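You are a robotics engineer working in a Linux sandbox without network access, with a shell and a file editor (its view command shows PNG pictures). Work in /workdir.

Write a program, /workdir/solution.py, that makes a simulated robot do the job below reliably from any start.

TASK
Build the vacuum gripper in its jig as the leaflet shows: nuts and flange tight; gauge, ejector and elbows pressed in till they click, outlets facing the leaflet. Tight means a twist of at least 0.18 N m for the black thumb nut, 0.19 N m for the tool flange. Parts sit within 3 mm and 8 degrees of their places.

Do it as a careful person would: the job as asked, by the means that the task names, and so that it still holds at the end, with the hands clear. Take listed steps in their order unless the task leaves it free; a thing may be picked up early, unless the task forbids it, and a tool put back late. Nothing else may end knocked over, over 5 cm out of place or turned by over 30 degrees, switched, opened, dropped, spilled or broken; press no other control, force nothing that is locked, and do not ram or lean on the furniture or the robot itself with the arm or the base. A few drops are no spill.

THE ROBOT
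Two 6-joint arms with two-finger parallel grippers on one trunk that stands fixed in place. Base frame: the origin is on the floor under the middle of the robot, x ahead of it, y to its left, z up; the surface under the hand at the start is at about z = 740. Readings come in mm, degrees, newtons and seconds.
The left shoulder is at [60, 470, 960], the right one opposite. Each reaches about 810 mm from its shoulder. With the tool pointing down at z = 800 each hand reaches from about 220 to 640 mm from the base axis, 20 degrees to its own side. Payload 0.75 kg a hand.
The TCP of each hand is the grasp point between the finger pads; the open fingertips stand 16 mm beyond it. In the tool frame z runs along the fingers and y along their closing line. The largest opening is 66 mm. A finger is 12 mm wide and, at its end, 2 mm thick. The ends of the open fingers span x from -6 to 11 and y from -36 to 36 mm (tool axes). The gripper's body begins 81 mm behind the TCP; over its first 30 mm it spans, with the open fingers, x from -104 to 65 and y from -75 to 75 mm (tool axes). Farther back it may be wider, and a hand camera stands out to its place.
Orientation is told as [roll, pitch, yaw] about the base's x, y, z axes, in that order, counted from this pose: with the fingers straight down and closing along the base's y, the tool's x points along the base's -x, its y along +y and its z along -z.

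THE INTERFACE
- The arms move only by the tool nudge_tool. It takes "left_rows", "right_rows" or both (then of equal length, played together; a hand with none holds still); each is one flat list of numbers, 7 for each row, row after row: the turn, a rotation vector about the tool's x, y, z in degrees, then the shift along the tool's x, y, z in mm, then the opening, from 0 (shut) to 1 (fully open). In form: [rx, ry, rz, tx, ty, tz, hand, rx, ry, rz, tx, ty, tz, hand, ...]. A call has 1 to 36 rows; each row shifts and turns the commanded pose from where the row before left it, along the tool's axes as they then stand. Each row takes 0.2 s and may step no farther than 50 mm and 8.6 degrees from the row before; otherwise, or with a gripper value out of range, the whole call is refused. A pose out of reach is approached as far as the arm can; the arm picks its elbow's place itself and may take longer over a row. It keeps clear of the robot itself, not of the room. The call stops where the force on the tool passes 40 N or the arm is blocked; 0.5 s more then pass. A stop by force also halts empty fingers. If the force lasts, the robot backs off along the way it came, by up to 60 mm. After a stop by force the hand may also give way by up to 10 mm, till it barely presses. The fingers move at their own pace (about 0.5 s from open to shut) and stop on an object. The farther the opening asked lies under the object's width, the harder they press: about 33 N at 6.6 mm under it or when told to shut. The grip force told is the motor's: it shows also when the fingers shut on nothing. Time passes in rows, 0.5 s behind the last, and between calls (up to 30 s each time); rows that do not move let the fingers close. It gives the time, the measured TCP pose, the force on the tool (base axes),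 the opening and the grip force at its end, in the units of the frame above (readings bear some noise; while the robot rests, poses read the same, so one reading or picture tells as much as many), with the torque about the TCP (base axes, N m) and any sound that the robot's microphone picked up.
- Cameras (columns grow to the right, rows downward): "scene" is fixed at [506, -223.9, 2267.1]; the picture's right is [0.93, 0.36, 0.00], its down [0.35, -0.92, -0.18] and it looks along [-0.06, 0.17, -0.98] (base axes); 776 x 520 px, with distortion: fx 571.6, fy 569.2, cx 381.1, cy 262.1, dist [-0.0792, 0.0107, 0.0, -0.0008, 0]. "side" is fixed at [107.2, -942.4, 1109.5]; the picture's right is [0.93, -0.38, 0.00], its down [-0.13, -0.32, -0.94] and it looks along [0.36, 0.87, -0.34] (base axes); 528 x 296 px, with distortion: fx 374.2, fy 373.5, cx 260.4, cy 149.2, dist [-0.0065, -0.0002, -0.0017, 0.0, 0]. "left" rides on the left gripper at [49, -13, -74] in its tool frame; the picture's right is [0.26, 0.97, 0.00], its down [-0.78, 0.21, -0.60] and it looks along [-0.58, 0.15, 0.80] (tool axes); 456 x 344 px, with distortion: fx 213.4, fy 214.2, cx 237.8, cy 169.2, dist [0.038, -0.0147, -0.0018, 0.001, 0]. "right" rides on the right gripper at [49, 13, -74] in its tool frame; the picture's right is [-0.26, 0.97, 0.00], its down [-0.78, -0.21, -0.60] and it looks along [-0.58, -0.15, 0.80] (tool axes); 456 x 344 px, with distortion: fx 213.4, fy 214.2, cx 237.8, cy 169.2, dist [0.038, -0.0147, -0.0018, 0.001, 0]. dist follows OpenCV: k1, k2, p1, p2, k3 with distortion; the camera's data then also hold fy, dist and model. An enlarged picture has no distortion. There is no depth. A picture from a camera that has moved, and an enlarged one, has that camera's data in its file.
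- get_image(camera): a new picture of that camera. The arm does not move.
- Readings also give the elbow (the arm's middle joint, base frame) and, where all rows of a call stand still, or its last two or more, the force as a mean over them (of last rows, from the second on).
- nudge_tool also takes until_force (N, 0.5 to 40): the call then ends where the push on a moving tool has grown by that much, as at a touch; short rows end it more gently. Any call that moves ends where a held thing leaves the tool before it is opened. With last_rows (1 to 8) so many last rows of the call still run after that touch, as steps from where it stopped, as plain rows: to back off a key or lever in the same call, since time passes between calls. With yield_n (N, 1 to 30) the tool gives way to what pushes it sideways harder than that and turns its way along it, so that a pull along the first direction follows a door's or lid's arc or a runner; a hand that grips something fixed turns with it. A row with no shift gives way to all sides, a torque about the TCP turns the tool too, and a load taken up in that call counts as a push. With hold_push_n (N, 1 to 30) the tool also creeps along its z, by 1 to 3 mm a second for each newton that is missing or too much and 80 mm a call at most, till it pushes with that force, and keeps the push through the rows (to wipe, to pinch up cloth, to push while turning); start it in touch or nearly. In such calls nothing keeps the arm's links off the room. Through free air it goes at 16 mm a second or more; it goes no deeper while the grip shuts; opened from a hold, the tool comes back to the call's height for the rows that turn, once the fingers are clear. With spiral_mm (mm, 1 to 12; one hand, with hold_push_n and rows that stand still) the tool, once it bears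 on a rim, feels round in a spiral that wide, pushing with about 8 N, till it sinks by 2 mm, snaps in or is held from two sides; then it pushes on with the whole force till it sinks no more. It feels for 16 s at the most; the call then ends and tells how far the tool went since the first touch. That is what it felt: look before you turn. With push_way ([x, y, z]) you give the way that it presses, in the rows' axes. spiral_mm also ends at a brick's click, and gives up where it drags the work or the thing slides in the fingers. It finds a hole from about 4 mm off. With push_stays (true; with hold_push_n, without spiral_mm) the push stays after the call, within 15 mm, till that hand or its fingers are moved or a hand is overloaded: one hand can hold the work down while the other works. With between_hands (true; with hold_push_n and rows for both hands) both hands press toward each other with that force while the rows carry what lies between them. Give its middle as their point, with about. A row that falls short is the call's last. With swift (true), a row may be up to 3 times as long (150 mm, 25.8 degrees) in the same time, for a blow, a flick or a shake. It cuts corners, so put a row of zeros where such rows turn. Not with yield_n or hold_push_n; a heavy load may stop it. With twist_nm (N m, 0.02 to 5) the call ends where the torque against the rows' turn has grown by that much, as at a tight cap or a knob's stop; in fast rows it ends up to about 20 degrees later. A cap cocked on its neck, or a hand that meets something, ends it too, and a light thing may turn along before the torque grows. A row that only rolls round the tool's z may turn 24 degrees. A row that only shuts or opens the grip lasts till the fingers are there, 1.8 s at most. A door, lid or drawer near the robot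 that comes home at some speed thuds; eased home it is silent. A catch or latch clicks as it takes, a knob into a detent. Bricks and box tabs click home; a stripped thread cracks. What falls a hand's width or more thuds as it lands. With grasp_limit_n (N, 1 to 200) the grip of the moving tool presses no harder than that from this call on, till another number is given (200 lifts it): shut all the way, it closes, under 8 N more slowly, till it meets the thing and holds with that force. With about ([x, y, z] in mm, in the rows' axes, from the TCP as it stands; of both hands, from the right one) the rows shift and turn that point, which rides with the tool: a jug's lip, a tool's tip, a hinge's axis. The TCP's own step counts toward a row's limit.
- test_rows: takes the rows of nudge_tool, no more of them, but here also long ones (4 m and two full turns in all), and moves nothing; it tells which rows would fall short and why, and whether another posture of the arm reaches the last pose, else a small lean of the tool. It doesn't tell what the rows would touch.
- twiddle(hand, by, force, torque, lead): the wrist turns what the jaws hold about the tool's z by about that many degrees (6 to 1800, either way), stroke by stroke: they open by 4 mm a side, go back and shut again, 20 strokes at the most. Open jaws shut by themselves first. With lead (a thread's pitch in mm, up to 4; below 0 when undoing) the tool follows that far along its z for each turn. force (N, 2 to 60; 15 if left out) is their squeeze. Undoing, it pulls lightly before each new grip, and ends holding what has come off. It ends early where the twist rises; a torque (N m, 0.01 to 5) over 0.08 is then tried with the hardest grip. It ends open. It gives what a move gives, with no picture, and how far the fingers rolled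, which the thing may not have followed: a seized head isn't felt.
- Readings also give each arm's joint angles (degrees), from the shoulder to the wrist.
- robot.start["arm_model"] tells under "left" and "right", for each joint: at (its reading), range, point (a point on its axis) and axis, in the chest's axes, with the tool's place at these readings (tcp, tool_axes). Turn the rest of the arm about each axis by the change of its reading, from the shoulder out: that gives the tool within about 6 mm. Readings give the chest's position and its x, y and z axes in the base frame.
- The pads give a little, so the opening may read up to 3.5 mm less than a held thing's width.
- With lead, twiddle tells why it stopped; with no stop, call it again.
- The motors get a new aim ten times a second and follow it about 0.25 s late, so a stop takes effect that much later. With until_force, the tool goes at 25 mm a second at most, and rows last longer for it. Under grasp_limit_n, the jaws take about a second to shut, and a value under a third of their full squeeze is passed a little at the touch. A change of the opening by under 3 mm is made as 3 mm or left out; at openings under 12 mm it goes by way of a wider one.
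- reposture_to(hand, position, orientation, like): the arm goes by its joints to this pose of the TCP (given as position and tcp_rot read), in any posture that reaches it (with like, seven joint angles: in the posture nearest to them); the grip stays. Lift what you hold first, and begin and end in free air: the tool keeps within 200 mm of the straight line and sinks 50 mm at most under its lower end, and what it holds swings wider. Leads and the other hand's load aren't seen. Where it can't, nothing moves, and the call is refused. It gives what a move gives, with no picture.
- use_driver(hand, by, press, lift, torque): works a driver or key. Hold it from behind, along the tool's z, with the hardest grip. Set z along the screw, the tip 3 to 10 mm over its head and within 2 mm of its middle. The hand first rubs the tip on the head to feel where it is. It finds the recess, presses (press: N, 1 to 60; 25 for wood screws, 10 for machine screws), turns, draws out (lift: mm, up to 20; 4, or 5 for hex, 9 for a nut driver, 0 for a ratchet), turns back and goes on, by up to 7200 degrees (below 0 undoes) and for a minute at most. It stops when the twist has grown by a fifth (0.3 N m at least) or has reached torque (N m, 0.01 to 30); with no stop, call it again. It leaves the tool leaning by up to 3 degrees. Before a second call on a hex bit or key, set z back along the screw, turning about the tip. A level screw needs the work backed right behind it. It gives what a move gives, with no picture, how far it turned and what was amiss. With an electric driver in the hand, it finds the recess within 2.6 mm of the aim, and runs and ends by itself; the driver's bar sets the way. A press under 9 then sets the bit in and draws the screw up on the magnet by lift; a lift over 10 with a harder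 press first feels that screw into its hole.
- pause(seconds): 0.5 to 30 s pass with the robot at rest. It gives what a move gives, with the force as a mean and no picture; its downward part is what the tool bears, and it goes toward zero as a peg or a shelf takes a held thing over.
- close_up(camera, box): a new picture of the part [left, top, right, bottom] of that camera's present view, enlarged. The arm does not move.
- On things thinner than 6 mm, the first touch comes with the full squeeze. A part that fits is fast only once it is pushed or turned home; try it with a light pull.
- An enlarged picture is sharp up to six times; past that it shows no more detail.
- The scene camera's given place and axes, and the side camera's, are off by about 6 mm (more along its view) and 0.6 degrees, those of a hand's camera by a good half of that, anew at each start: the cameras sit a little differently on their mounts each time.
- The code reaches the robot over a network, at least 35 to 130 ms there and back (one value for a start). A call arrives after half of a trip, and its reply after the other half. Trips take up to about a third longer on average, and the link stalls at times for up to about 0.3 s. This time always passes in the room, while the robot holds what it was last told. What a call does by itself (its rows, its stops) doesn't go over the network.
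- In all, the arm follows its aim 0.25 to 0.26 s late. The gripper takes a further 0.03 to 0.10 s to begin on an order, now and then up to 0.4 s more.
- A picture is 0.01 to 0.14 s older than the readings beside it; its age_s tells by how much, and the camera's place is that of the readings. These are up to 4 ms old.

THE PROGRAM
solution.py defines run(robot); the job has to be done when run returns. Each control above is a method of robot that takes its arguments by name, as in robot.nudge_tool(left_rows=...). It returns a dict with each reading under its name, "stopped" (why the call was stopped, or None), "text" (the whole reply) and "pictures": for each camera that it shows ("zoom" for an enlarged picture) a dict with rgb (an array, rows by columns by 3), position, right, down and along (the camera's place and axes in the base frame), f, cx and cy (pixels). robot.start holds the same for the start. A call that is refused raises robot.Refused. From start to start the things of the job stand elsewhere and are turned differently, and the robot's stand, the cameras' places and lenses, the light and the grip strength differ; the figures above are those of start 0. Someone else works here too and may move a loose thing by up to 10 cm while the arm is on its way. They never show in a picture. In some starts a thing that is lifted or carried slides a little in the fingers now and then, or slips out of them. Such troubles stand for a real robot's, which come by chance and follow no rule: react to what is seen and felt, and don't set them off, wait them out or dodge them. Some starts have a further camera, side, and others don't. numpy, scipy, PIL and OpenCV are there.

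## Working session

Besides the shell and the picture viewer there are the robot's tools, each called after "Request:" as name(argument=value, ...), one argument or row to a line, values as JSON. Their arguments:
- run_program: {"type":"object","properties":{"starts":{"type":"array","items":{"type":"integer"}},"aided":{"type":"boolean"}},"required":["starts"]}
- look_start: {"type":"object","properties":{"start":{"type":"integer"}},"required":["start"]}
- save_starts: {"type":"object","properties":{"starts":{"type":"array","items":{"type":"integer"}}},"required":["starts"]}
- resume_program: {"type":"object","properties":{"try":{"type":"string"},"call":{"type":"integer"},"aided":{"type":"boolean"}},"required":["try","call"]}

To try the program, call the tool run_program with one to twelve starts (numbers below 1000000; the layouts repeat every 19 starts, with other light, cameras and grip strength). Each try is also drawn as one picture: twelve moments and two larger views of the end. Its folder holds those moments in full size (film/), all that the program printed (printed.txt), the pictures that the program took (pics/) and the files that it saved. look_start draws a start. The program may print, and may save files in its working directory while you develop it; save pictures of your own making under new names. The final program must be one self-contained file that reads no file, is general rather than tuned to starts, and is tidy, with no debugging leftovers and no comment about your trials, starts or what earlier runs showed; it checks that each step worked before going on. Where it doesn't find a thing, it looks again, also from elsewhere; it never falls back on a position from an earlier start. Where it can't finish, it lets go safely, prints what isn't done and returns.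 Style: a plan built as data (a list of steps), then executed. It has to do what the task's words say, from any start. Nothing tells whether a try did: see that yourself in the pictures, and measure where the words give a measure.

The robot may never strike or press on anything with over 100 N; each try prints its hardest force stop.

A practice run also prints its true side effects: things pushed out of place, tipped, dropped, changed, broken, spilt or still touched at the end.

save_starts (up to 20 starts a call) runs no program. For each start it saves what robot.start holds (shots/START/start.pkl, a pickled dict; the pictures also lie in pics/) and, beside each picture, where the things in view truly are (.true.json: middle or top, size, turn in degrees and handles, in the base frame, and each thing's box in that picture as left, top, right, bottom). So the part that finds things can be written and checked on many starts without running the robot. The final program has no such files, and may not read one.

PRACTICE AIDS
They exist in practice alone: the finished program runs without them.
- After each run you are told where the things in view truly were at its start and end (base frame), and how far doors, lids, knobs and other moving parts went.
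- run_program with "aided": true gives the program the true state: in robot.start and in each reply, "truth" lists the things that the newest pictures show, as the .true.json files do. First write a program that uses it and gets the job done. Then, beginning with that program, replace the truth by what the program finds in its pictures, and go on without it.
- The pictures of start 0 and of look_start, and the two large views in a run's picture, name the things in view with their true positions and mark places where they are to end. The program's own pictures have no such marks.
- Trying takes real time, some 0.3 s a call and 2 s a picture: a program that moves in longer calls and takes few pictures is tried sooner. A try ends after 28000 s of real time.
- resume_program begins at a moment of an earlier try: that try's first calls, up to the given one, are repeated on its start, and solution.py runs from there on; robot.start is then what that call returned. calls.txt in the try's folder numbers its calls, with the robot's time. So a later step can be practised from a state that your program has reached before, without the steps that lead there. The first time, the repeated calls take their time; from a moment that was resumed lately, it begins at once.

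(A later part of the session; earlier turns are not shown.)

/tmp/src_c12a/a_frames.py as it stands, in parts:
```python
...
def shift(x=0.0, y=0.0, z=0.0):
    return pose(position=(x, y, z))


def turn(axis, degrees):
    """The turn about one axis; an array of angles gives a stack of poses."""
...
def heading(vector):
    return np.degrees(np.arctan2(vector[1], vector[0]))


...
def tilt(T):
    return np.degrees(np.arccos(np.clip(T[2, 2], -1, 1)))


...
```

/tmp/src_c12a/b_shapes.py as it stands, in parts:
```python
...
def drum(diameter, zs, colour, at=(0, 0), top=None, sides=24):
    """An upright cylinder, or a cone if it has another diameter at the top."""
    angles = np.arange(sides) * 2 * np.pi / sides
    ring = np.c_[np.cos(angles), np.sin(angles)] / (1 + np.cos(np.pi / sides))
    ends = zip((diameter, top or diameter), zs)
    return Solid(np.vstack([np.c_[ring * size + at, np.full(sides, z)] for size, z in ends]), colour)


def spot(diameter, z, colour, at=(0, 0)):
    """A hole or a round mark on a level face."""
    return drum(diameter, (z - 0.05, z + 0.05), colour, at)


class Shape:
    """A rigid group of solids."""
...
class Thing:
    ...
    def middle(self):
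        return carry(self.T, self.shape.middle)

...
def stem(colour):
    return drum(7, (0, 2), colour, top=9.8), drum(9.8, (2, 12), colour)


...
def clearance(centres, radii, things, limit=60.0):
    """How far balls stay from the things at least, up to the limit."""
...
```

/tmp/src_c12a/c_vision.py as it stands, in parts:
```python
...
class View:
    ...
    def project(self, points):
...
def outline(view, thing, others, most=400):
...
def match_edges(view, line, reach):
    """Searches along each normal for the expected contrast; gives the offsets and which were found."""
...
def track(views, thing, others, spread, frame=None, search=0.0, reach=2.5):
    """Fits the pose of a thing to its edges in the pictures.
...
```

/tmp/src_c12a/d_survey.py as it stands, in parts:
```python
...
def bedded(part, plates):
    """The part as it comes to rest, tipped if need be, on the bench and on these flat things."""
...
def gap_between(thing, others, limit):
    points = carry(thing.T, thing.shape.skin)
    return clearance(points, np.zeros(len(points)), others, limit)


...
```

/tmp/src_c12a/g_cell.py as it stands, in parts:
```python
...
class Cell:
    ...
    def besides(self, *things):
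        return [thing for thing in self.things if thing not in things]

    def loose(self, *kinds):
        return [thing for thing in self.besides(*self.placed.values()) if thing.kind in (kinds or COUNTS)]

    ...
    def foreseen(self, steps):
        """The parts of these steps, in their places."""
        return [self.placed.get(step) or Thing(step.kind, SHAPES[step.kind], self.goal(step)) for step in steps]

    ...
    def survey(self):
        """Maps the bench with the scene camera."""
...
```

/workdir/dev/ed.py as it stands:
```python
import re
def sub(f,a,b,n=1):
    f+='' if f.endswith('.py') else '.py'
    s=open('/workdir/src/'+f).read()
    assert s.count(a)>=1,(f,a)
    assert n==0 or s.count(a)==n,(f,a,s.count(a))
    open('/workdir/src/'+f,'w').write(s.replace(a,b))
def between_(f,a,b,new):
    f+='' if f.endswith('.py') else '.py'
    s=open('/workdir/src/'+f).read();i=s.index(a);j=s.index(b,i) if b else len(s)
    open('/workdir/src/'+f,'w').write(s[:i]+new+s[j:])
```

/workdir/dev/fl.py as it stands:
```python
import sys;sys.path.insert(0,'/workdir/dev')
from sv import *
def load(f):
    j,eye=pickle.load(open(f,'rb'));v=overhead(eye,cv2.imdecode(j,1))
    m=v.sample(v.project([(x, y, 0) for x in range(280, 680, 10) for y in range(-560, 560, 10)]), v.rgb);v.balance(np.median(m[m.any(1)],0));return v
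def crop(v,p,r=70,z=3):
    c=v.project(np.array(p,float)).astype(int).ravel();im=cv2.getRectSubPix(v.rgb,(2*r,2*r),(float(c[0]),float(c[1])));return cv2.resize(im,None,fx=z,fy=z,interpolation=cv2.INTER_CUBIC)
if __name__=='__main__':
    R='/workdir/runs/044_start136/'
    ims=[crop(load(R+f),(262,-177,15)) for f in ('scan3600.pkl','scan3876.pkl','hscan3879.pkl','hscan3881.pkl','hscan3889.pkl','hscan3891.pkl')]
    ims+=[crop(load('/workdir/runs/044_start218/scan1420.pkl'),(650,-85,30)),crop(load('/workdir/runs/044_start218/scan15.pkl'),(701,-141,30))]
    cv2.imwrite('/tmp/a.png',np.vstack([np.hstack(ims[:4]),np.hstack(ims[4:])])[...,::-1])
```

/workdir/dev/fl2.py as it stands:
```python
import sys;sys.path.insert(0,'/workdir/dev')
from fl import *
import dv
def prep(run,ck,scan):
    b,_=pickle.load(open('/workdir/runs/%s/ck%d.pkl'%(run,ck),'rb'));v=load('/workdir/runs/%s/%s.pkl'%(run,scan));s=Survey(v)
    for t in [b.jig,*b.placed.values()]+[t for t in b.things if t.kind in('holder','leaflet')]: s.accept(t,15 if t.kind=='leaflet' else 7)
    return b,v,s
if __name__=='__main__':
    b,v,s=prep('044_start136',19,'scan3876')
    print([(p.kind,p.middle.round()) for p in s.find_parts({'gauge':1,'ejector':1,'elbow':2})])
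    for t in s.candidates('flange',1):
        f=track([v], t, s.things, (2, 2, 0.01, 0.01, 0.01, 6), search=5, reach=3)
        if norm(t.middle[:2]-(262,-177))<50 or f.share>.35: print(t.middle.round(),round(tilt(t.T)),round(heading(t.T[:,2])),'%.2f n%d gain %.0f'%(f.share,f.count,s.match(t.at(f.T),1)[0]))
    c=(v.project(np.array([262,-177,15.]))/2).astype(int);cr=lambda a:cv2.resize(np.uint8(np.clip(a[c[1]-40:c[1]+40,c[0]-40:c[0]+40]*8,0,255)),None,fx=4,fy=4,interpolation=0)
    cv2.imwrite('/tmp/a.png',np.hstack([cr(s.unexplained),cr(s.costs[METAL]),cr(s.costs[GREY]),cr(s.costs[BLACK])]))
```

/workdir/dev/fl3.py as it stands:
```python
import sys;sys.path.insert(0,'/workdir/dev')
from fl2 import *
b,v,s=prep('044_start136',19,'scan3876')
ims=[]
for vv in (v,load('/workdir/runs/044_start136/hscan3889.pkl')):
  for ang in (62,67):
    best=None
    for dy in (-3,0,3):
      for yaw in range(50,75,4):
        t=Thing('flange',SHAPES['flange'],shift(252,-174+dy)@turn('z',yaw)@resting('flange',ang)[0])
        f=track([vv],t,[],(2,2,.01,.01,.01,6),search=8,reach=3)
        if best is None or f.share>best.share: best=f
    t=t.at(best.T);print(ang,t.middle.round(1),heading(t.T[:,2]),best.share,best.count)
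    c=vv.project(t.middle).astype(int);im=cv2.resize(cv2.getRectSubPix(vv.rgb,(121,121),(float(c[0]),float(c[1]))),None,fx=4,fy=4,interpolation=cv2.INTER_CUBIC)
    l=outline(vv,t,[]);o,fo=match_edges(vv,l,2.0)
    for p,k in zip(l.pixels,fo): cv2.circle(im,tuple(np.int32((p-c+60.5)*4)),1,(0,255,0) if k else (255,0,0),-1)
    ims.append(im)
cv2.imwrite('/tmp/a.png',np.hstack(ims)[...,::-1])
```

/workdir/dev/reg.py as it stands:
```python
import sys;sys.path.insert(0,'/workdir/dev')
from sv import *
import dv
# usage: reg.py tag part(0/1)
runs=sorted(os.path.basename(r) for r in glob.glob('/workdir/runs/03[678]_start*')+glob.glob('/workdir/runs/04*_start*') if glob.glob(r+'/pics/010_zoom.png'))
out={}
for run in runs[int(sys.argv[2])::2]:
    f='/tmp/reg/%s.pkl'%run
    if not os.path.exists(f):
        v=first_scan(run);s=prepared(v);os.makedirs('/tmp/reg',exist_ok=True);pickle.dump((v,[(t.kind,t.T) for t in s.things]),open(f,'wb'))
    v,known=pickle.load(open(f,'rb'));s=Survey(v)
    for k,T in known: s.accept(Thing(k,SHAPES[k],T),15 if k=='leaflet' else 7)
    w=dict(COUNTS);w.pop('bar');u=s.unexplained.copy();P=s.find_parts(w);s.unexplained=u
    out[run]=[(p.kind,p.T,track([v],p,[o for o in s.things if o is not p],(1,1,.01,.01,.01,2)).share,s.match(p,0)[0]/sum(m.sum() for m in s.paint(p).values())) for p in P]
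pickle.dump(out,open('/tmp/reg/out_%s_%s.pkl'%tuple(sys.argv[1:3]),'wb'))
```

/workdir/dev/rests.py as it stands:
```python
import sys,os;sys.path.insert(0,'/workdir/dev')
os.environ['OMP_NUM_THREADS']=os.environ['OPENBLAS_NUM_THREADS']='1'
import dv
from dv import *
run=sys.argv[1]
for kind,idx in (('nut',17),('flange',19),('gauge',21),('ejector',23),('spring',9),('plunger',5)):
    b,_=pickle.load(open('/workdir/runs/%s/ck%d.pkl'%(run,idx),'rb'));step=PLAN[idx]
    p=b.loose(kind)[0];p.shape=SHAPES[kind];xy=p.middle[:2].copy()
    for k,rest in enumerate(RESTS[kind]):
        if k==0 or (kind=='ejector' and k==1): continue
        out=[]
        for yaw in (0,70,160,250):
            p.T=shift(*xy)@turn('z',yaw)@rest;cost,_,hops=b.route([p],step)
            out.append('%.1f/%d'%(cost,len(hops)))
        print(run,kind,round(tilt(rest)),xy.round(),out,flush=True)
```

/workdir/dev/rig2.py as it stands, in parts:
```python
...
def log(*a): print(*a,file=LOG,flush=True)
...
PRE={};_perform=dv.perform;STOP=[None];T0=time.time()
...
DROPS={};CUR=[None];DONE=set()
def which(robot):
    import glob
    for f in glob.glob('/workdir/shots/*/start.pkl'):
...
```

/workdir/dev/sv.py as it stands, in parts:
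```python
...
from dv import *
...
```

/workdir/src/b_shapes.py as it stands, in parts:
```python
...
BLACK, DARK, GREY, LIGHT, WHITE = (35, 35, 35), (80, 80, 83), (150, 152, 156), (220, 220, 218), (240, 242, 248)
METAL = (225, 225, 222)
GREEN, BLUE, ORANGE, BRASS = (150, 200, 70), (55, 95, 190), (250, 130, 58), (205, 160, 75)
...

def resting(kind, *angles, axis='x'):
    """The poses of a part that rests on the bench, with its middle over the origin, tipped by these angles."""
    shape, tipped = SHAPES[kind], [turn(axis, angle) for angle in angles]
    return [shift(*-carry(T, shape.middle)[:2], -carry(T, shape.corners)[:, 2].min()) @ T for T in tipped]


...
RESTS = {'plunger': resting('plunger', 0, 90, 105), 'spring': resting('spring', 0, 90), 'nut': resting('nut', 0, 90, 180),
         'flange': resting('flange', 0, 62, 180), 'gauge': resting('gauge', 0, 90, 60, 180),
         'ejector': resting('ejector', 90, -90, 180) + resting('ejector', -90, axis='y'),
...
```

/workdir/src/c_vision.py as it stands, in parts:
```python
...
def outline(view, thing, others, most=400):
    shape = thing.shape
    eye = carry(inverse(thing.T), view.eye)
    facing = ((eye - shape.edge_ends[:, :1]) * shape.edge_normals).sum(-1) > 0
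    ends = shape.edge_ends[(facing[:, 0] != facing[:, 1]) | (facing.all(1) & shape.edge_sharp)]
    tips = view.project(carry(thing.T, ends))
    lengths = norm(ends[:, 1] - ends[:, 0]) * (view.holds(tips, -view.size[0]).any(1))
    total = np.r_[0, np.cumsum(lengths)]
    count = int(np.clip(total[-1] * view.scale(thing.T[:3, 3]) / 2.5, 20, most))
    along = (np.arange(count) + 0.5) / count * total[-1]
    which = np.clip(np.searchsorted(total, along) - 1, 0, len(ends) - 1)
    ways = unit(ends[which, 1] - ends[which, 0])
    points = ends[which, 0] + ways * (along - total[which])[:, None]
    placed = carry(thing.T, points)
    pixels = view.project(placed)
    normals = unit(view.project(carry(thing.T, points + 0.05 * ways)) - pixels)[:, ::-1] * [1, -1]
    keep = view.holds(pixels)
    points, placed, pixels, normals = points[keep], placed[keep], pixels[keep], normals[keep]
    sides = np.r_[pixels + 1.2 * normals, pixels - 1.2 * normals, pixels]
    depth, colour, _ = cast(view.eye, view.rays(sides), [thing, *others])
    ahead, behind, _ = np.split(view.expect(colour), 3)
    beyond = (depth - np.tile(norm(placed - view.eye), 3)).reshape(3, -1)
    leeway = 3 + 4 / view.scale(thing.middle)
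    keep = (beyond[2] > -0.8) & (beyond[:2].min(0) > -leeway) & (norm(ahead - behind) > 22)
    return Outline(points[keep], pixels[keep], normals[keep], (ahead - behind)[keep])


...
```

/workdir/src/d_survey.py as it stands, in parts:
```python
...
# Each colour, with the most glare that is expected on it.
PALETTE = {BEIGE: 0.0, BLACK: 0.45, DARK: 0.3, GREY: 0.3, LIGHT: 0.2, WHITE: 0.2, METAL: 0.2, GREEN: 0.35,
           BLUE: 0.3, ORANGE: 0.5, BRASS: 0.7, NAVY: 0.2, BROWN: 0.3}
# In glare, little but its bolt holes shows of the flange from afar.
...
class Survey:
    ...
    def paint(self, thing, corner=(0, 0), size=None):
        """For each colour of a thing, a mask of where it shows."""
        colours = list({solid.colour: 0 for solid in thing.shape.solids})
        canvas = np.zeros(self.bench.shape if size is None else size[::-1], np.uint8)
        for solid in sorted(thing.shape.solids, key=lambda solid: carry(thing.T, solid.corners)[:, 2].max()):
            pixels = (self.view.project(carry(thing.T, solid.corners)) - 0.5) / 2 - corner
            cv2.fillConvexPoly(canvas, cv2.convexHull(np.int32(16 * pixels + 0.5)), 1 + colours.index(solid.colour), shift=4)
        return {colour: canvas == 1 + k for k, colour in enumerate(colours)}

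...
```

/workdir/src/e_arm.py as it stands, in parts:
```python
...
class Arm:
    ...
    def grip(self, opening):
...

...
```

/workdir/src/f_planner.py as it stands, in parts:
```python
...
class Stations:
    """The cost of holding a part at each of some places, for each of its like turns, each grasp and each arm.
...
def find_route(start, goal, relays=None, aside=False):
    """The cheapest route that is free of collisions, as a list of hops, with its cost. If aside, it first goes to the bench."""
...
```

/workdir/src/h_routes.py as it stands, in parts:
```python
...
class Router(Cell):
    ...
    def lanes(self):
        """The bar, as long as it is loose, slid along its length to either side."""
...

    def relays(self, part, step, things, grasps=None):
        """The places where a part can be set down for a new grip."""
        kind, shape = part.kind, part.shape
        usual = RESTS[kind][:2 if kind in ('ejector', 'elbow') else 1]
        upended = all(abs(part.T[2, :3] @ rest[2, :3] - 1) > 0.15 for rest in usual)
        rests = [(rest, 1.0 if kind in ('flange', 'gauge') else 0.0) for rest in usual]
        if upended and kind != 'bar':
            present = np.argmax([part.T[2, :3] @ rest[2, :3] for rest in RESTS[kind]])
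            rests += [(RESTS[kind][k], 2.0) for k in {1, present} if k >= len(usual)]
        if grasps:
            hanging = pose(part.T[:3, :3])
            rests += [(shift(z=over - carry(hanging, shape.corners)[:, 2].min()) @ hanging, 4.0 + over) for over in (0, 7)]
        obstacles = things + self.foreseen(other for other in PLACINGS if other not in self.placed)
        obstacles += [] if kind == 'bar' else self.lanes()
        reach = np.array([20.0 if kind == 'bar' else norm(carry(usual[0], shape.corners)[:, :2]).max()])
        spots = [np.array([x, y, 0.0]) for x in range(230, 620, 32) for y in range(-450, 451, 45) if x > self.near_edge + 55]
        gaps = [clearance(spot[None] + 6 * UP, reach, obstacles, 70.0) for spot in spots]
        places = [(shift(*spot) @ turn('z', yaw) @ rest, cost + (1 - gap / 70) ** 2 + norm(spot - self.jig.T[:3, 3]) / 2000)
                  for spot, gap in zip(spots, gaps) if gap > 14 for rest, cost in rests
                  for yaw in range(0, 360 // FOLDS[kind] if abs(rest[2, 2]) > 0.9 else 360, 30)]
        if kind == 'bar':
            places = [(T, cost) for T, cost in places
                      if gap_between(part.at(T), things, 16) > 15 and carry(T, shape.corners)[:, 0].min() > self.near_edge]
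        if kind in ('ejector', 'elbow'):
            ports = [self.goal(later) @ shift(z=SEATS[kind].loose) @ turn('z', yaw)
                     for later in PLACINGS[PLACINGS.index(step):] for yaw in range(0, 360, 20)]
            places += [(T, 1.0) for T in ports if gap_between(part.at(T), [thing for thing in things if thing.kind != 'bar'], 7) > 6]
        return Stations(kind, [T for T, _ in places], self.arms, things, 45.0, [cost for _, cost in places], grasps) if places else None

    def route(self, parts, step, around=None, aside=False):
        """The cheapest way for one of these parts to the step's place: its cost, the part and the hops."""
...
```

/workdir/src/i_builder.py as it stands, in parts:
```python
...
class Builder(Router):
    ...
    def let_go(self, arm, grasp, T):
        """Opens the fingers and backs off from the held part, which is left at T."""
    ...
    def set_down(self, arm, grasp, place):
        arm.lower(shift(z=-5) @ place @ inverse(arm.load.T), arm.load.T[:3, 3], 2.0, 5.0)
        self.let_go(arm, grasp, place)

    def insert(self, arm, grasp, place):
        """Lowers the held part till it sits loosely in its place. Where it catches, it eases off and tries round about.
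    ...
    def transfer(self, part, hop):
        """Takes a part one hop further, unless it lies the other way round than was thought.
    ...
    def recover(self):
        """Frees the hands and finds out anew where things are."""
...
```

View /tmp/a.png

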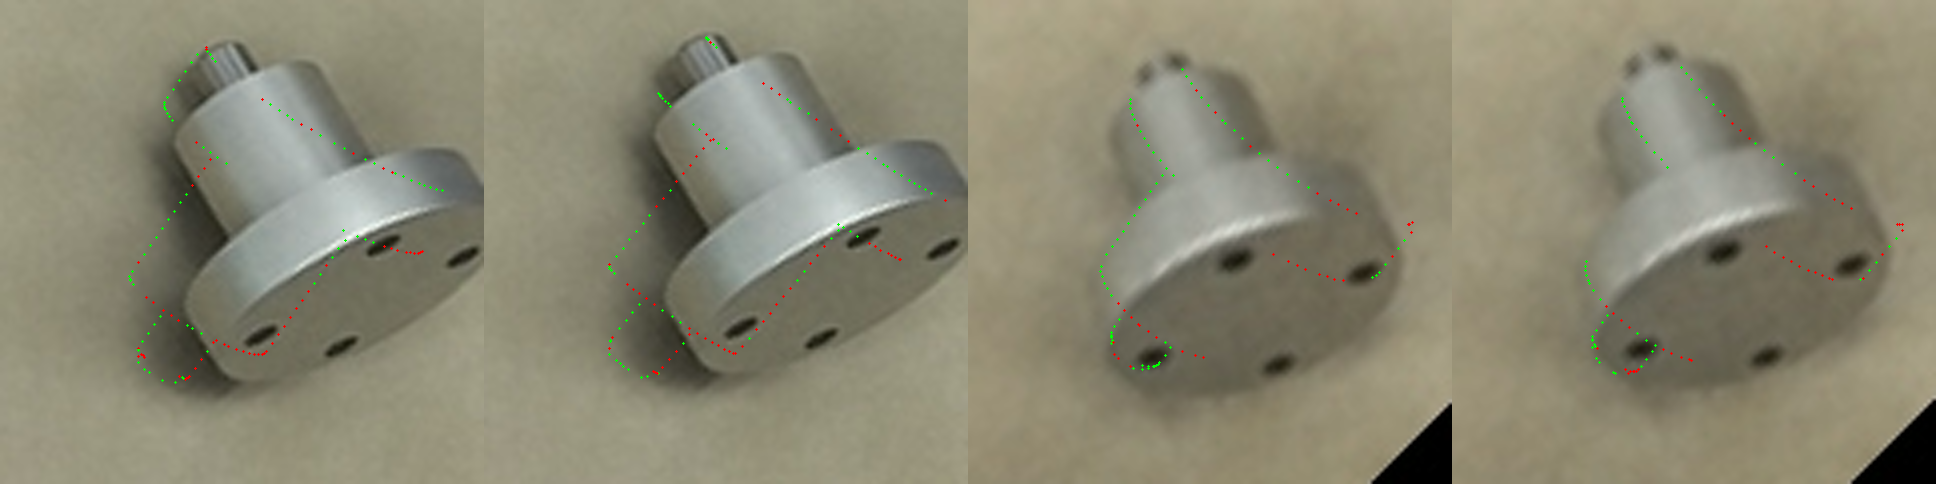

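```bash
cd /workdir; sed -i 's/range(50,75,4)/range(-74,-49,6)/; s/shift(252,-174+dy)/shift(256,-178+dy)/' dev/fl3.py; python3 dev/fl3.py
```

```text
62 [ 259.9 -177.3   18.1] -158.09959943585653 0.5581395348837209 129
67 [ 261.9 -176.4   17.5] -157.00063494281775 0.6240601503759399 133
62 [ 259.6 -174.9   18.1] -156.19327758562747 0.4880952380952381 84
67 [ 263.9 -177.1   17.5] -159.40376703908322 0.651685393258427 89
```

View /tmp/a.png

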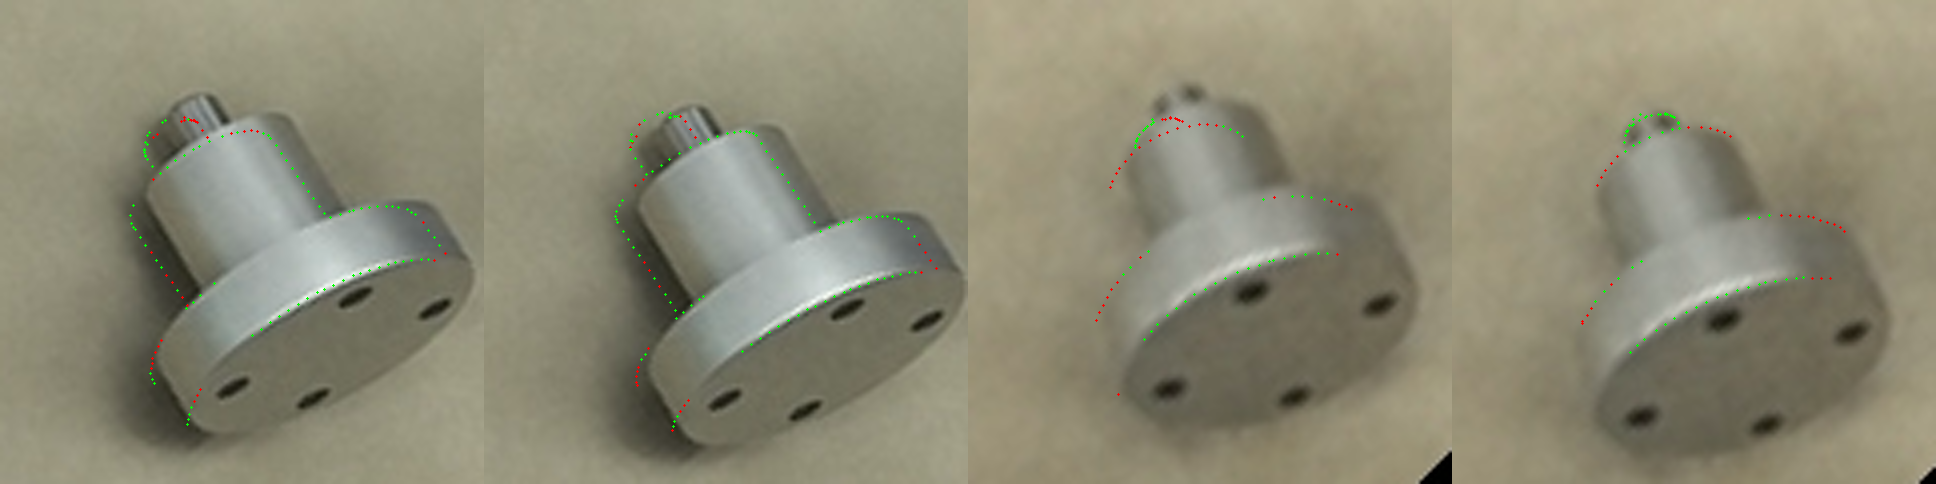

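```bash
cd /workdir; python3 - <<'E'
import sys;sys.path.insert(0,'dev')
from ed import *
sub('b_shapes',"resting('flange', 0, 62, 180)","resting('flange', 0, 67, 180)")
sub('b_shapes',"""def resting(kind,""","""LYING_FLANGE = Shape(*stem(GREY), drum(26, (12, 40), LIGHT), drum(49.4, (40, 52), LIGHT), spot(49.4, 52, BEIGE))


def as_seen(thing):
    \"\"\"The thing in the colours that it shows: on its side, the flange has light walls and mirrors the bench in its face.\"\"\"
    return Thing('flange', LYING_FLANGE, thing.T) if thing.kind == 'flange' and abs(thing.T[2, 2]) < 0.7 else thing


def resting(kind,""")
sub('c_vision',"""    shape = thing.shape
    eye = carry""","""    thing = as_seen(thing)
    shape, eye = thing.shape, carry""")
sub('d_survey',"""        colours = list({solid.colour: 0 for solid in thing.shape.solids})
        canvas = np.zeros(self.bench.shape if size is None else size[::-1], np.uint8)
        for solid in sorted(thing.shape.solids, key""","""        solids = as_seen(thing).shape.solids
        colours = list({solid.colour: 0 for solid in solids})
        canvas = np.zeros(self.bench.shape if size is None else size[::-1], np.uint8)
        for solid in sorted(solids, key""")
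E
sed -i 's/for ang in (62,67)/for ang in (65,67)/' dev/fl3.py; python3 dev/fl3.py; cp /tmp/a.png /tmp/b.png; python3 dev/fl2.py
```

```text
65 [ 261.  -176.9   17.7] -158.47564892479886 0.5771812080536913 298
67 [ 262.  -176.4   17.5] -157.45188119565609 0.5050505050505051 297
65 [ 263.1 -177.8   17.7] -160.27320312008524 0.5342960288808665 277
67 [ 263.8 -177.1   17.5] -159.77757866018757 0.6870503597122302 278
[('gauge', array([ 281., -256.,   23.])), ('ejector', array([272., -57.,  10.])), ('elbow', array([ 598., -199.,    9.])), ('elbow', array([ 503., -401.,    9.]))]
[ 263. -183.   17.] 67 -165 0.47 n297 gain 6930
[ 262. -180.   17.] 67 -150 0.36 n298 gain 7009
[ 263. -189.   17.] 67 -165 0.35 n297 gain 6529
[ 260. -189.   17.] 67 180 0.30 n296 gain 4177
[ 265. -185.   17.] 67 -165 0.50 n298 gain 7666
[ 265. -182.   17.] 67 -150 0.40 n298 gain 7092
[ 260. -180.   17.] 67 -165 0.45 n298 gain 6169
[ 259. -173.   17.] 67 90 0.27 n259 gain 5629
[ 259. -173.   17.] 67 90 0.25 n259 gain 5652
[ 262. -178.   17.] 67 -150 0.36 n298 gain 7041
```

View /tmp/b.png

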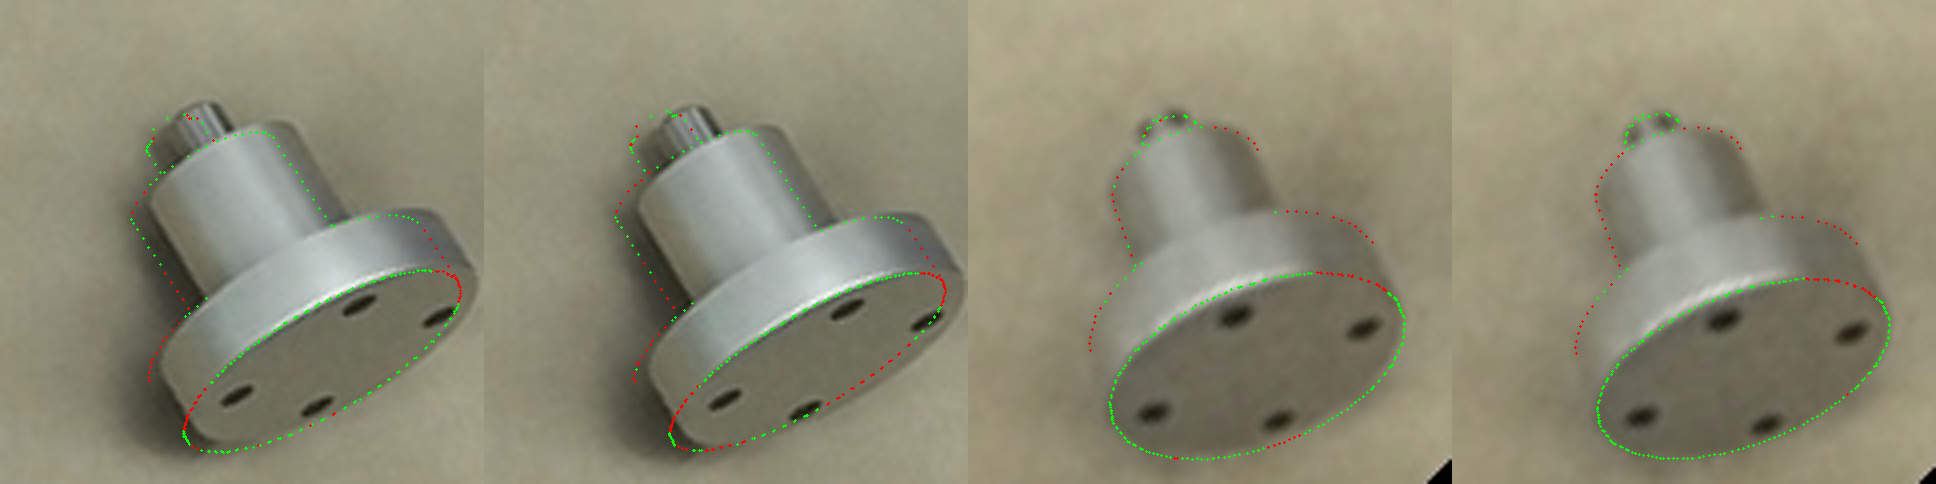

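```bash
cd /workdir; cat > dev/fl3.py <<'E'
import sys;sys.path.insert(0,'/workdir/dev')
from fl2 import *
b,v,s=prep('044_start136',19,'scan3876')
rows=[]
for vv in (v,load('/workdir/runs/044_start136/hscan3889.pkl')):
  ims=[]
  for col in (GREY,(170,170,168),(185,183,180),(200,198,192)):
    dv.LYING_FLANGE=Shape(*stem(DARK if 0 else GREY), drum(26, (12, 40), col), drum(49.4, (40, 52), col), spot(49.4, 52, BEIGE))
    F=[]
    for dy in (-3,0,3):
      for yaw in range(-74,-49,6):
        t=Thing('flange',SHAPES['flange'],shift(262,-180+dy)@turn('z',yaw)@resting('flange',67)[0])
        F.append(track([vv],t,[],(2,2,.01,.01,.01,6),search=5,reach=3))
    best=max(F,key=lambda f:f.share)
    t=t.at(best.T);print(col,t.middle.round(1),round(heading(t.T[:,2])),round(best.share,2),best.count,np.round([f.share for f in F],2))
    c=vv.project(t.middle).astype(int);im=cv2.resize(cv2.getRectSubPix(vv.rgb,(121,121),(float(c[0]),float(c[1]))),None,fx=3,fy=3,interpolation=cv2.INTER_CUBIC)
    l=outline(vv,t,[]);o,fo=match_edges(vv,l,2.0)
    for p,k in zip(l.pixels,fo): cv2.circle(im,tuple(np.int32((p-c+60.5)*3)),1,(0,255,0) if k else (255,0,0),-1)
    ims.append(im)
  rows.append(np.hstack(ims))
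cv2.imwrite('/tmp/a.png',np.vstack(rows)[...,::-1])
E
python3 dev/fl3.py
```

```text
(150, 152, 156) [ 263.  -180.4   17.5] -159 0.52 291 [0.39 0.52 0.46 0.4  0.31 0.34 0.32 0.4  0.38 0.32 0.34 0.29 0.39 0.38 0.38]
(170, 170, 168) [ 263.4 -180.5   17.5] -160 0.54 293 [0.44 0.54 0.45 0.41 0.29 0.45 0.45 0.45 0.39 0.27 0.44 0.46 0.4  0.39 0.33]
(185, 183, 180) [ 262.2 -177.    17.5] -158 0.54 297 [0.51 0.53 0.45 0.43 0.42 0.54 0.51 0.46 0.44 0.43 0.43 0.51 0.45 0.43 0.4 ]
(200, 198, 192) [ 261.9 -176.6   17.5] -158 0.54 297 [0.52 0.51 0.35 0.4  0.32 0.54 0.51 0.36 0.4  0.38 0.48 0.51 0.4  0.4  0.38]
(150, 152, 156) [ 263.8 -177.2   17.5] -159 0.61 271 [0.61 0.59 0.61 0.38 0.28 0.61 0.61 0.61 0.38 0.29 0.6  0.61 0.61 0.34 0.36]
(170, 170, 168) [ 263.8 -177.1   17.5] -160 0.79 275 [0.79 0.79 0.79 0.39 0.3  0.78 0.77 0.79 0.4  0.3  0.78 0.78 0.77 0.38 0.37]
(185, 183, 180) [ 263.7 -177.1   17.5] -160 0.79 278 [0.77 0.77 0.77 0.41 0.29 0.78 0.79 0.77 0.66 0.29 0.78 0.79 0.79 0.4  0.42]
(200, 198, 192) [ 263.8 -177.1   17.5] -160 0.7 278 [0.69 0.69 0.41 0.4  0.25 0.69 0.69 0.7  0.49 0.26 0.69 0.7  0.69 0.4  0.41]
```

View /tmp/a.png

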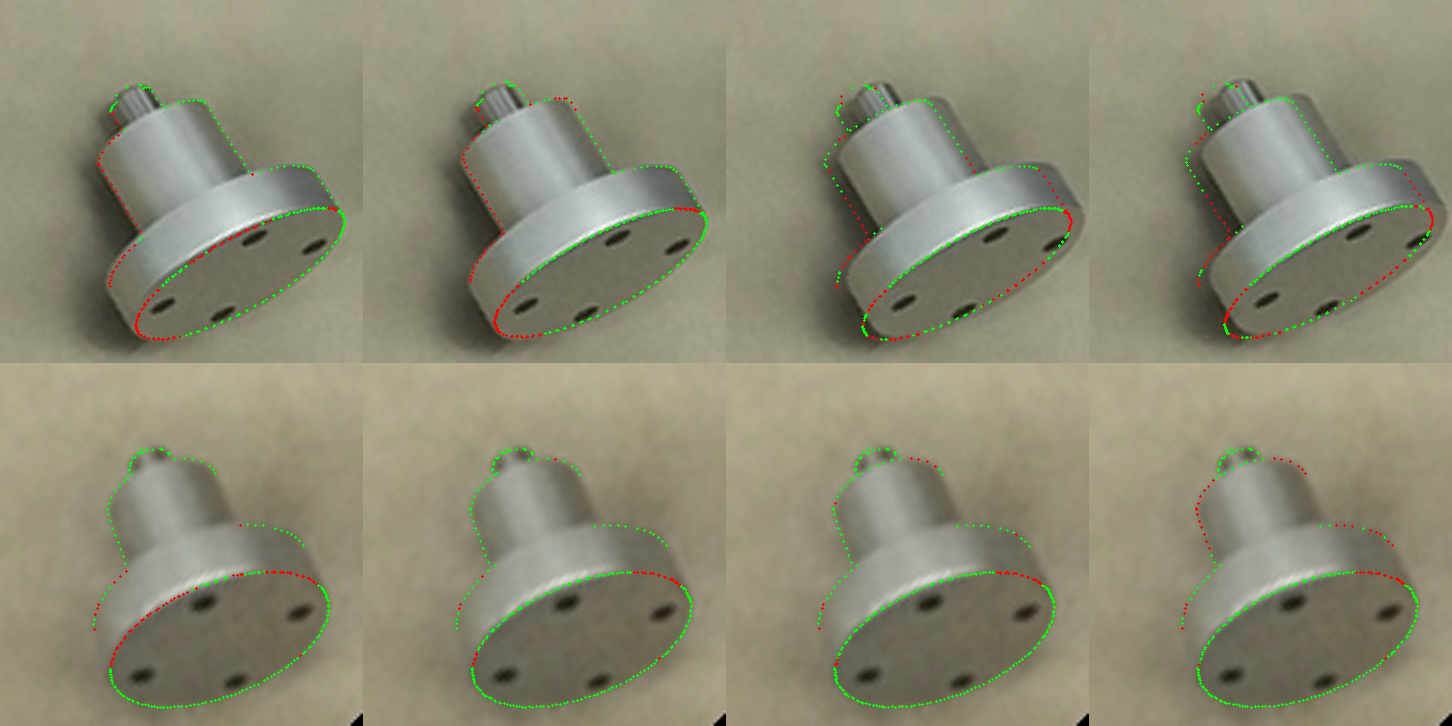

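```bash
cd /workdir; python3 - <<'E'
import sys;sys.path.insert(0,'dev')
from ed import *
sub('b_shapes',"METAL = (225, 225, 222)","METAL, STEEL = (225, 225, 222), (172, 171, 168)")
sub('b_shapes',"drum(26, (12, 40), LIGHT), drum(49.4, (40, 52), LIGHT)","drum(26, (12, 40), STEEL), drum(49.4, (40, 52), STEEL)")
sub('b_shapes',"has light walls","has grey walls")
sub('d_survey',"METAL: 0.2, GREEN: 0.35,\n           BLUE","METAL: 0.2, STEEL: 0.3,\n           GREEN: 0.35, BLUE")
E
python3 dev/fl2.py; ls /tmp/reg | wc -l; ls /tmp/reg/out*; (python3 dev/reg.py n2 0 > /tmp/r0.txt 2>&1 &) ; time python3 dev/rests.py 044_start218
```

```text
[('gauge', array([ 281., -256.,   23.])), ('ejector', array([272., -57.,  10.])), ('elbow', array([ 598., -199.,    9.])), ('elbow', array([ 503., -401.,    9.]))]
[ 262. -182.   17.] 67 -165 0.41 n294 gain 7313
[ 262. -180.   17.] 67 -150 0.39 n295 gain 7767
[ 263. -189.   17.] 67 -165 0.34 n294 gain 6749
[ 259. -189.   17.] 67 180 0.20 n280 gain 4832
[ 265. -183.   17.] 67 -165 0.47 n294 gain 7917
[ 265. -182.   17.] 67 -150 0.46 n294 gain 7841
[ 260. -180.   17.] 67 -165 0.42 n294 gain 7003
[ 260. -180.   17.] 67 -150 0.42 n295 gain 7813
[ 262. -178.   17.] 67 -150 0.40 n295 gain 7790
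[ 262. -178.   17.] 67 -165 0.44 n294 gain 6639
40
/tmp/reg/out_n1_0.pkl
/tmp/reg/out_n1_1.pkl
/tmp/reg/out_old_0.pkl
/tmp/reg/out_old_1.pkl
044_start218 nut 90 [ 760. -326.] ['inf/0', '9.9/2', 'inf/0', '5.7/2']
044_start218 nut 180 [ 760. -326.] ['10.1/2', '10.1/2', '10.1/2', '10.1/2']
044_start218 flange 67 [ 701. -141.] ['inf/0', 'inf/0', 'inf/0', 'inf/0']
044_start218 flange 180 [ 701. -141.] ['inf/0', 'inf/0', 'inf/0', 'inf/0']Traceback (most recent call last):
  File "/workdir/dev/rests.py", line 7, in <module>
    b,_=pickle.load(open('/workdir/runs/%s/ck%d.pkl'%(run,idx),'rb'));step=PLAN[idx]
                    ~~~~^^^^^^^^^^^^^^^^^^^^^^^^^^^^^^^^^^^^^^^^^^^^
FileNotFoundError: [Errno 2] No such file or directory: '/workdir/runs/044_start218/ck21.pkl'

real	0m49.234s
user	0m46.753s
sys	0m1.838s
```

```bash
cd /workdir; cat > dev/rests.py <<'E'
import sys,os;sys.path.insert(0,'/workdir/dev')
os.environ['OMP_NUM_THREADS']=os.environ['OPENBLAS_NUM_THREADS']='1'
import dv
from dv import *
run=sys.argv[1];kinds=sys.argv[2:]
for kind,idx in (('nut',17),('flange',19),('gauge',21),('ejector',23),('spring',9),('plunger',5)):
    if kinds and kind not in kinds: continue
    b,_=pickle.load(open('/workdir/runs/%s/ck%d.pkl'%(run,idx),'rb'));step=PLAN[idx]
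    p=b.loose(kind)[0];p.shape=SHAPES[kind]
    for k,rest in enumerate(RESTS[kind]):
        if k==0 or (kind=='ejector' and k==1): continue
        rng=np.random.default_rng(1);out=[]
        while len(out)<8:
            xy=rng.uniform((250,-450),(680,450));yaw=rng.uniform(0,360)
            p.T=shift(*xy)@turn('z',yaw)@rest
            if gap_between(p,b.besides(p),20)<12: continue
            cost,_,hops=b.route([p],step)
            out.append('(%d,%d)%.0f/%d'%(*xy,cost if hops else -1,len(hops)))
        print(kind,round(tilt(rest)),*out,flush=True)
E
python3 -c "
import sys,pickle;sys.path.insert(0,'dev')
from dv import *
b,_=pickle.load(open('runs/044_start203/ck19.pkl','rb'));print(b.jig.T[:3,3])"; time python3 dev/rests.py 044_start203 flange gauge
```

```text
[521.83   7.49   0.  ]
flange 67 (470,405)1/1 (605,-81)-1/0 (261,228)1/1 (391,259)1/1 (337,-213)1/1 (370,-13)1/1 (663,202)1/1 (267,25)1/1
flange 180 (470,405)-1/0 (605,-81)-1/0 (261,228)-1/0 (391,259)-1/0 (337,-213)-1/0 (370,-13)-1/0 (267,25)-1/0 (276,127)-1/0
gauge 90 (470,405)2/1 (605,-81)-1/0 (261,228)2/1 (391,259)2/1 (337,-213)2/1 (370,-13)2/1 (663,202)2/1 (267,25)1/1
gauge 60 (470,405)1/1 (657,-169)9/2 (605,-81)-1/0 (261,228)1/1 (391,259)1/1 (337,-213)2/1 (370,-13)2/1 (663,202)1/1
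gauge 180 (470,405)10/2 (605,-81)-1/0 (261,228)10/2 (391,259)10/2 (337,-213)10/2 (370,-13)10/2 (267,25)10/2 (276,127)10/2
real	1m35.999s
user	1m30.980s
sys	0m3.470s
```

```bash
cd /workdir; python3 - <<'E'
import sys;sys.path.insert(0,'dev')
from ed import *
sub('h_routes',"""        if grasps:
            hanging""","""        if kind == 'flange' and tilt(part.T) > 170:
            rests.append((resting(kind, 95)[0], 2.0))
        if grasps:
            hanging""")
sub('h_routes','"""The places where a part can be set down for a new grip."""','"""The places where a part can be set down for a new grip. A flange that is upside down may be stood on its rim."""')
sub('i_builder',"""        self.let_go(arm, grasp, place)

    def insert""","""        part = self.let_go(arm, grasp, place)
        if part.kind == 'flange' and tilt(place) > 80:
            part.T = bedded(part, [])

    def insert""")
from dv import *
p=Thing('flange',SHAPES['flange'],shift(400,0)@turn('z',37)@resting('flange',95)[0]);T=bedded(p,[]);print(tilt(T),p.middle,p.at(T).middle)
E
time python3 dev/rests.py 044_start203 flange; cat /tmp/r0.txt; ls /tmp/reg/out*
```

```text
67.18026081313253 [400.     0.    26.98] [399.86  -0.48  17.45]
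flange 67 (470,405)1/1 (605,-81)-1/0 (261,228)1/1 (391,259)1/1 (337,-213)1/1 (370,-13)1/1 (663,202)1/1 (267,25)1/1
flange 180 (470,405)9/2 (605,-81)-1/0 (261,228)9/2 (391,259)9/2 (337,-213)9/2 (370,-13)9/2 (267,25)9/2 (276,127)9/2
/tmp/reg/out_n1_0.pkl
/tmp/reg/out_n1_1.pkl
/tmp/reg/out_old_0.pkl
/tmp/reg/out_old_1.pkl
real	0m8.269s
user	0m6.967s
sys	0m1.147s
```

```bash
cd /workdir; (python3 dev/reg.py n2 1 > /tmp/r1.txt 2>&1 &) ; python3 - <<'E'
import sys;sys.path.insert(0,'dev')
from dv import *
b,_=pickle.load(open('runs/044_start218/ck19.pkl','rb'));p=b.loose('flange')[0];p.shape=SHAPES['flange']
for xy in ((650,-85),(640,-120),(620,-160),(680,-60)):
  for k in (0,2):
    p.T=shift(*xy)@RESTS['flange'][k];c,_,h=b.route([p],PLAN[19]);print(xy,k,round(c,1),[(x.arm.side,round(180-tilt(x.grasp.hand)),round(180-tilt(x.start@x.grasp.hand)),round(180-tilt(x.end@x.grasp.hand)),round(tilt(x.end))) for x in h])
E
```

```text
(650, -85) 0 1.1 [('right', 33, 33, 33, 0)]
(650, -85) 2 10.1 [('right', 135, 45, 40, 95), ('left', 56, 39, 56, 0)]
(640, -120) 0 0.8 [('right', 33, 33, 33, 0)]
(640, -120) 2 9.9 [('right', 135, 45, 40, 95), ('left', 56, 39, 56, 0)]
(620, -160) 0 0.7 [('right', 33, 33, 33, 0)]
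(620, -160) 2 9.9 [('right', 135, 45, 40, 95), ('left', 56, 39, 56, 0)]
(680, -60) 0 3.4 [('right', 45, 45, 45, 0)]
(680, -60) 2 inf []
```

```bash
cd /workdir; grep -n "!!!\|END" runs/040_start218/out.txt | cut -c1-200; grep -h "not where it was" runs/03[1-7]_*/out.txt runs/04[04]_*/out.txt -H | cut -c1-100; cat dev/dry.py | head -70; cat dev/dryall.sh
```

```text
171:!!! place the nut at -135 mm: the nut is not where it was ['transfer', 'reach_for', 'measure'] call 962
391:!!! The vacuum gripper is built.  call 1969
392:END call 1969 t 2995 real 3633
runs/031_start103/out.txt:!!! place the bar at +0 mm: the gauge is not where it was ['transfer', 're
runs/036_start115/out.txt:!!! place the spring at -45 mm: the spring is not where it was ['transfer'
runs/036_start129/out.txt:!!! place the elbow at -177 mm: the elbow is not where it was ['transfer',
runs/036_start129/out.txt:!!! place the elbow at -177 mm: the elbow is not where it was ['transfer',
runs/037_start139/out.txt:!!! place the flange at +0 mm: the flange is not where it was ['transfer',
runs/040_start140/out.txt:!!! place the nut at +45 mm: the nut is not where it was ['transfer', 'rea
runs/040_start191/out.txt:!!! place the spring at -45 mm: the spring is not where it was ['transfer'
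runs/040_start196/out.txt:!!! place the spring at +45 mm: the spring is not where it was ['transfer'
runs/040_start218/out.txt:!!! place the nut at -135 mm: the nut is not where it was ['transfer', 're
runs/040_start220/out.txt:!!! place the spring at -135 mm: the spring is not where it was ['transfer
runs/044_start203/out.txt:!!! place the spring at -45 mm: the spring is not where it was ['transfer'
runs/044_start218/out.txt:!!! place the flange at +0 mm: the flange is not where it was ['transfer',
import sys,os;sys.path.insert(0,'/workdir/dev')
os.environ['OMP_NUM_THREADS']=os.environ['OPENBLAS_NUM_THREADS']='1'
import dv,traceback
from off import *
W=pickle.load(open('/workdir/dev/worlds3.pkl','rb'))
SEED=int(os.environ.get('SEED',0))
class Fake:
    def __init__(s):
        s.start=pickle.load(open('/workdir/shots/0/start.pkl','rb'));s.calls=0;s.rows=0
        s.arms={k:Arm(s,k) for k in('left','right')};s.q={k:a.q for k,a in s.arms.items()};s.cmd={k:forward(a.q-SAG) for k,a in s.arms.items()};s.w={'left':66,'right':66};s.hold=0
    def nudge_tool(s,**k):
        s.calls+=1;r=dict(s.start);r['stopped']=None;r['text']='heard: snap'
        for side,a in s.arms.items():
            rows=np.reshape(k.get(side+'_rows',[]),(-1,7));s.rows+=len(rows)
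            assert len(rows)<=36,len(rows)
            for row in rows:
                s.cmd[side]=s.cmd[side]@from_twist(np.r_[row[3:6],row[:3]]);c=backward(s.cmd[side])+SAG
                if c[2]<0: print('   !! OUT OF REACH');continue
                s.q[side]=np.clip(s.q[side],c-PLAY,c+PLAY);s.w[side]=row[6]*66 or s.hold
            T=forward(s.q[side])@inverse(DOWN);r[side+'_position']=T[:3,3]+BENCH+a.shoulder;r[side+'_tcp_rot']=Rotation.from_matrix(T[:3,:3]).as_euler('xyz',degrees=True);r[side+'_width']=s.w[side]
        return r
def lean(h): return round(180-tilt(h))
class Dry(Builder):
    def measure(s,*a): pass
    def inspect(s,*a): pass
    def locate(s,arm,g): return g
    def confirm(s,*a): return 0
    def reach_for(s,part,hop,search):
        s.robot.hold=hop.grasp.width-1.4;s.note.append('%s%d%s'%(hop.arm.side[0].upper(),lean(hop.start@hop.grasp.hand),'t' if part.kind=='bar' and hop.grasp.width>41 else ''));super().reach_for(part,hop,search)
    def route(s,*a,**k):
        r=super().route(*a,**k);s.cost=r[0];return r
    def transfer(s,part,hop):
        s.note.append('[%s %.1f'%(part.kind[:2] if s.step.action=='make_room' or part.kind!=s.step.kind else '',s.cost));s.hops+=1;r=super().transfer(part,hop)
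        s.note.append(('' if hop.last else '>%d,%d%s'%(*hop.end[:2,3],'P' if hop.end[2,3]>60 else ''))+']');return r
    def pull(s,bar,hop): s.note.append(' pull%d'%(hop.end-hop.start)[1,3]);super().pull(bar,hop)
def srun(s,first,last): B.note.append('%s%d/%d'%(s.arm.side[0].upper(),lean(s.grasp.hand),first-last))
dv.Screwing.run=srun
for L in [int(a) for a in sys.argv[1:]]:
    t0=time.time();rb=Fake();B=Dry(rb);B.things=[Thing(k,SHAPES[k],T) for k,T in W[L][0]];B.jig=B.things[0];B.near_edge=W[L][1];B.hops=0;out=[]
    rnd=np.random.default_rng(SEED*100+L)
    if SEED:
        for a in B.arms: a.errors[:9]=rnd.normal(0,[.9,.5,.5,2.8,2.3,2.6,2,2,2])
        for t in B.things[3:]: t.T=shift(*rnd.normal(0,1,2))@t.T
    B.use(None)
    for step in PLAN[1:]:
        B.note=[];B.step=step;t1=time.time()
        try: getattr(B,step.action)(step)
        except Trouble as e:
            print(L,'TROUBLE',step,e,''.join(B.note),traceback.extract_tb(e.__traceback__)[-2].name);
            r_=B.robot;B.robot=None;B.__class__=Builder
            for a in B.arms: a.robot=None
            pickle.dump((B,step),open('/tmp/tr_%d_%d_%d.pkl'%(SEED,L,PLAN.index(step)),'wb'));B.robot=r_;B.__class__=Dry
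            for a in B.arms: a.robot=r_
            for a in B.arms:
                if a.load: B.things.append(a.load);a.load=None
            if step.action=='place':
                p=B.loose(step.kind)[0];p.T=B.goal(step);B.placed[step]=p
        out.append((step.kind[:2] if step.action=='place' else step.action[0]+':')+''.join(B.note).replace('[ ','[')+('(%ds)'%(time.time()-t1) if time.time()-t1>15 else ''))
    if os.environ.get('SHORT'): out=[o for o in out if o[:2] not in('pl','sp','nu','t:','p:')]
    print(L,'hops',B.hops,'calls',rb.calls,'cpu %.0f'%(time.time()-t0),' '.join(out),flush=True)
cd /workdir
timeout 560 python3 dev/dry.py 0 2 4 6 8 10 12 14 16 18 > /tmp/d0.txt 2>&1 & timeout 560 python3 dev/dry.py 1 3 5 7 9 11 13 15 17 > /tmp/d1.txt 2>&1; wait; cat /tmp/d0.txt /tmp/d1.txt | sort -n -s -k1,1
```

```bash
cd /workdir; cat >> dev/rig2.py <<'E'
TOPPLE={}
def topple(b,kind,angles):
    for angle in angles:
        p=b.loose(kind)[0];things=b.besides(p);obst=things+b.foreseen(PLACINGS)+b.lanes()
        spots=[np.array([x,y,0.]) for x in range(280,560,32) for y in range(-400,401,45)]
        spots=[s for s in spots if clearance(s[None]+6*UP,np.array([30.]),obst,70.)>30]
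        places=[shift(*s)@turn('z',yaw)@resting(kind,angle)[0] for s in spots for yaw in range(0,360,30)]
        hops=find_route(Stations(kind,[p.T],b.arms,things),Stations(kind,places,b.arms,things))[0]
        log('  TOPPLE',kind,angle,len(hops))
        if hops: hops[0].last=False;b.transfer(p,hops[0])
        b.survey()
def toppling(b):
    DROPS.update({k:DROPS.get(k,()) for k in TOPPLE});DROPS['n']=which(RB[0])
    for kind,angles in TOPPLE.get(DROPS['n'],()):
        try: topple(b,kind,angles)
        except Trouble as e: log('  TOPPLE trouble',e);b.recover()
PRE[2]=toppling
E
cat > /tmp/t.py <<'E'
import sys,os;sys.path.insert(0,'/workdir/dev');os.chdir('/tmp')
from rig2 import *
for kind,angles in (('flange',(67,150)),('gauge',(90,160)),('plunger',(90,)),('nut',(90,))):
    b,_=pickle.load(open('/workdir/runs/044_start203/ck2.pkl','rb'))
    def tr(p,h): print(kind,round(180-tilt(h.grasp.hand)),h.end[:3,3].round(),round(tilt(h.end)));p.T=h.end if tilt(h.end)<100 else p.T
    b.transfer=tr;b.survey=lambda:0
    topple(b,kind,angles)
E
python3 /tmp/t.py; cat /tmp/r0.txt /tmp/r1.txt; ls /tmp/reg/out*
```

```text
flange 45 [ 268. -199.    7.] 67
gauge 45 [269. -20.  20.] 90
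gauge 124 [ 273. -306.   50.] 160
plunger 56 [256.  98.  22.] 90
nut 33 [276.  11.  14.] 90
/tmp/reg/out_n1_0.pkl
/tmp/reg/out_n1_1.pkl
/tmp/reg/out_old_0.pkl
/tmp/reg/out_old_1.pkl
```

Request:
save_starts(
  starts=[228,229,231,235],
)

```text
shots/228: start.pkl, pics/000_scene.true.json, pics/000_right.true.json, pics/000_left.true.json, pics/000_side.true.json
shots/229: start.pkl, pics/000_scene.true.json, pics/000_right.true.json, pics/000_left.true.json, pics/000_side.true.json
shots/231: start.pkl, pics/000_scene.true.json, pics/000_right.true.json, pics/000_left.true.json, pics/000_side.true.json
shots/235: start.pkl, pics/000_scene.true.json, pics/000_right.true.json, pics/000_left.true.json, pics/000_side.true.json
```

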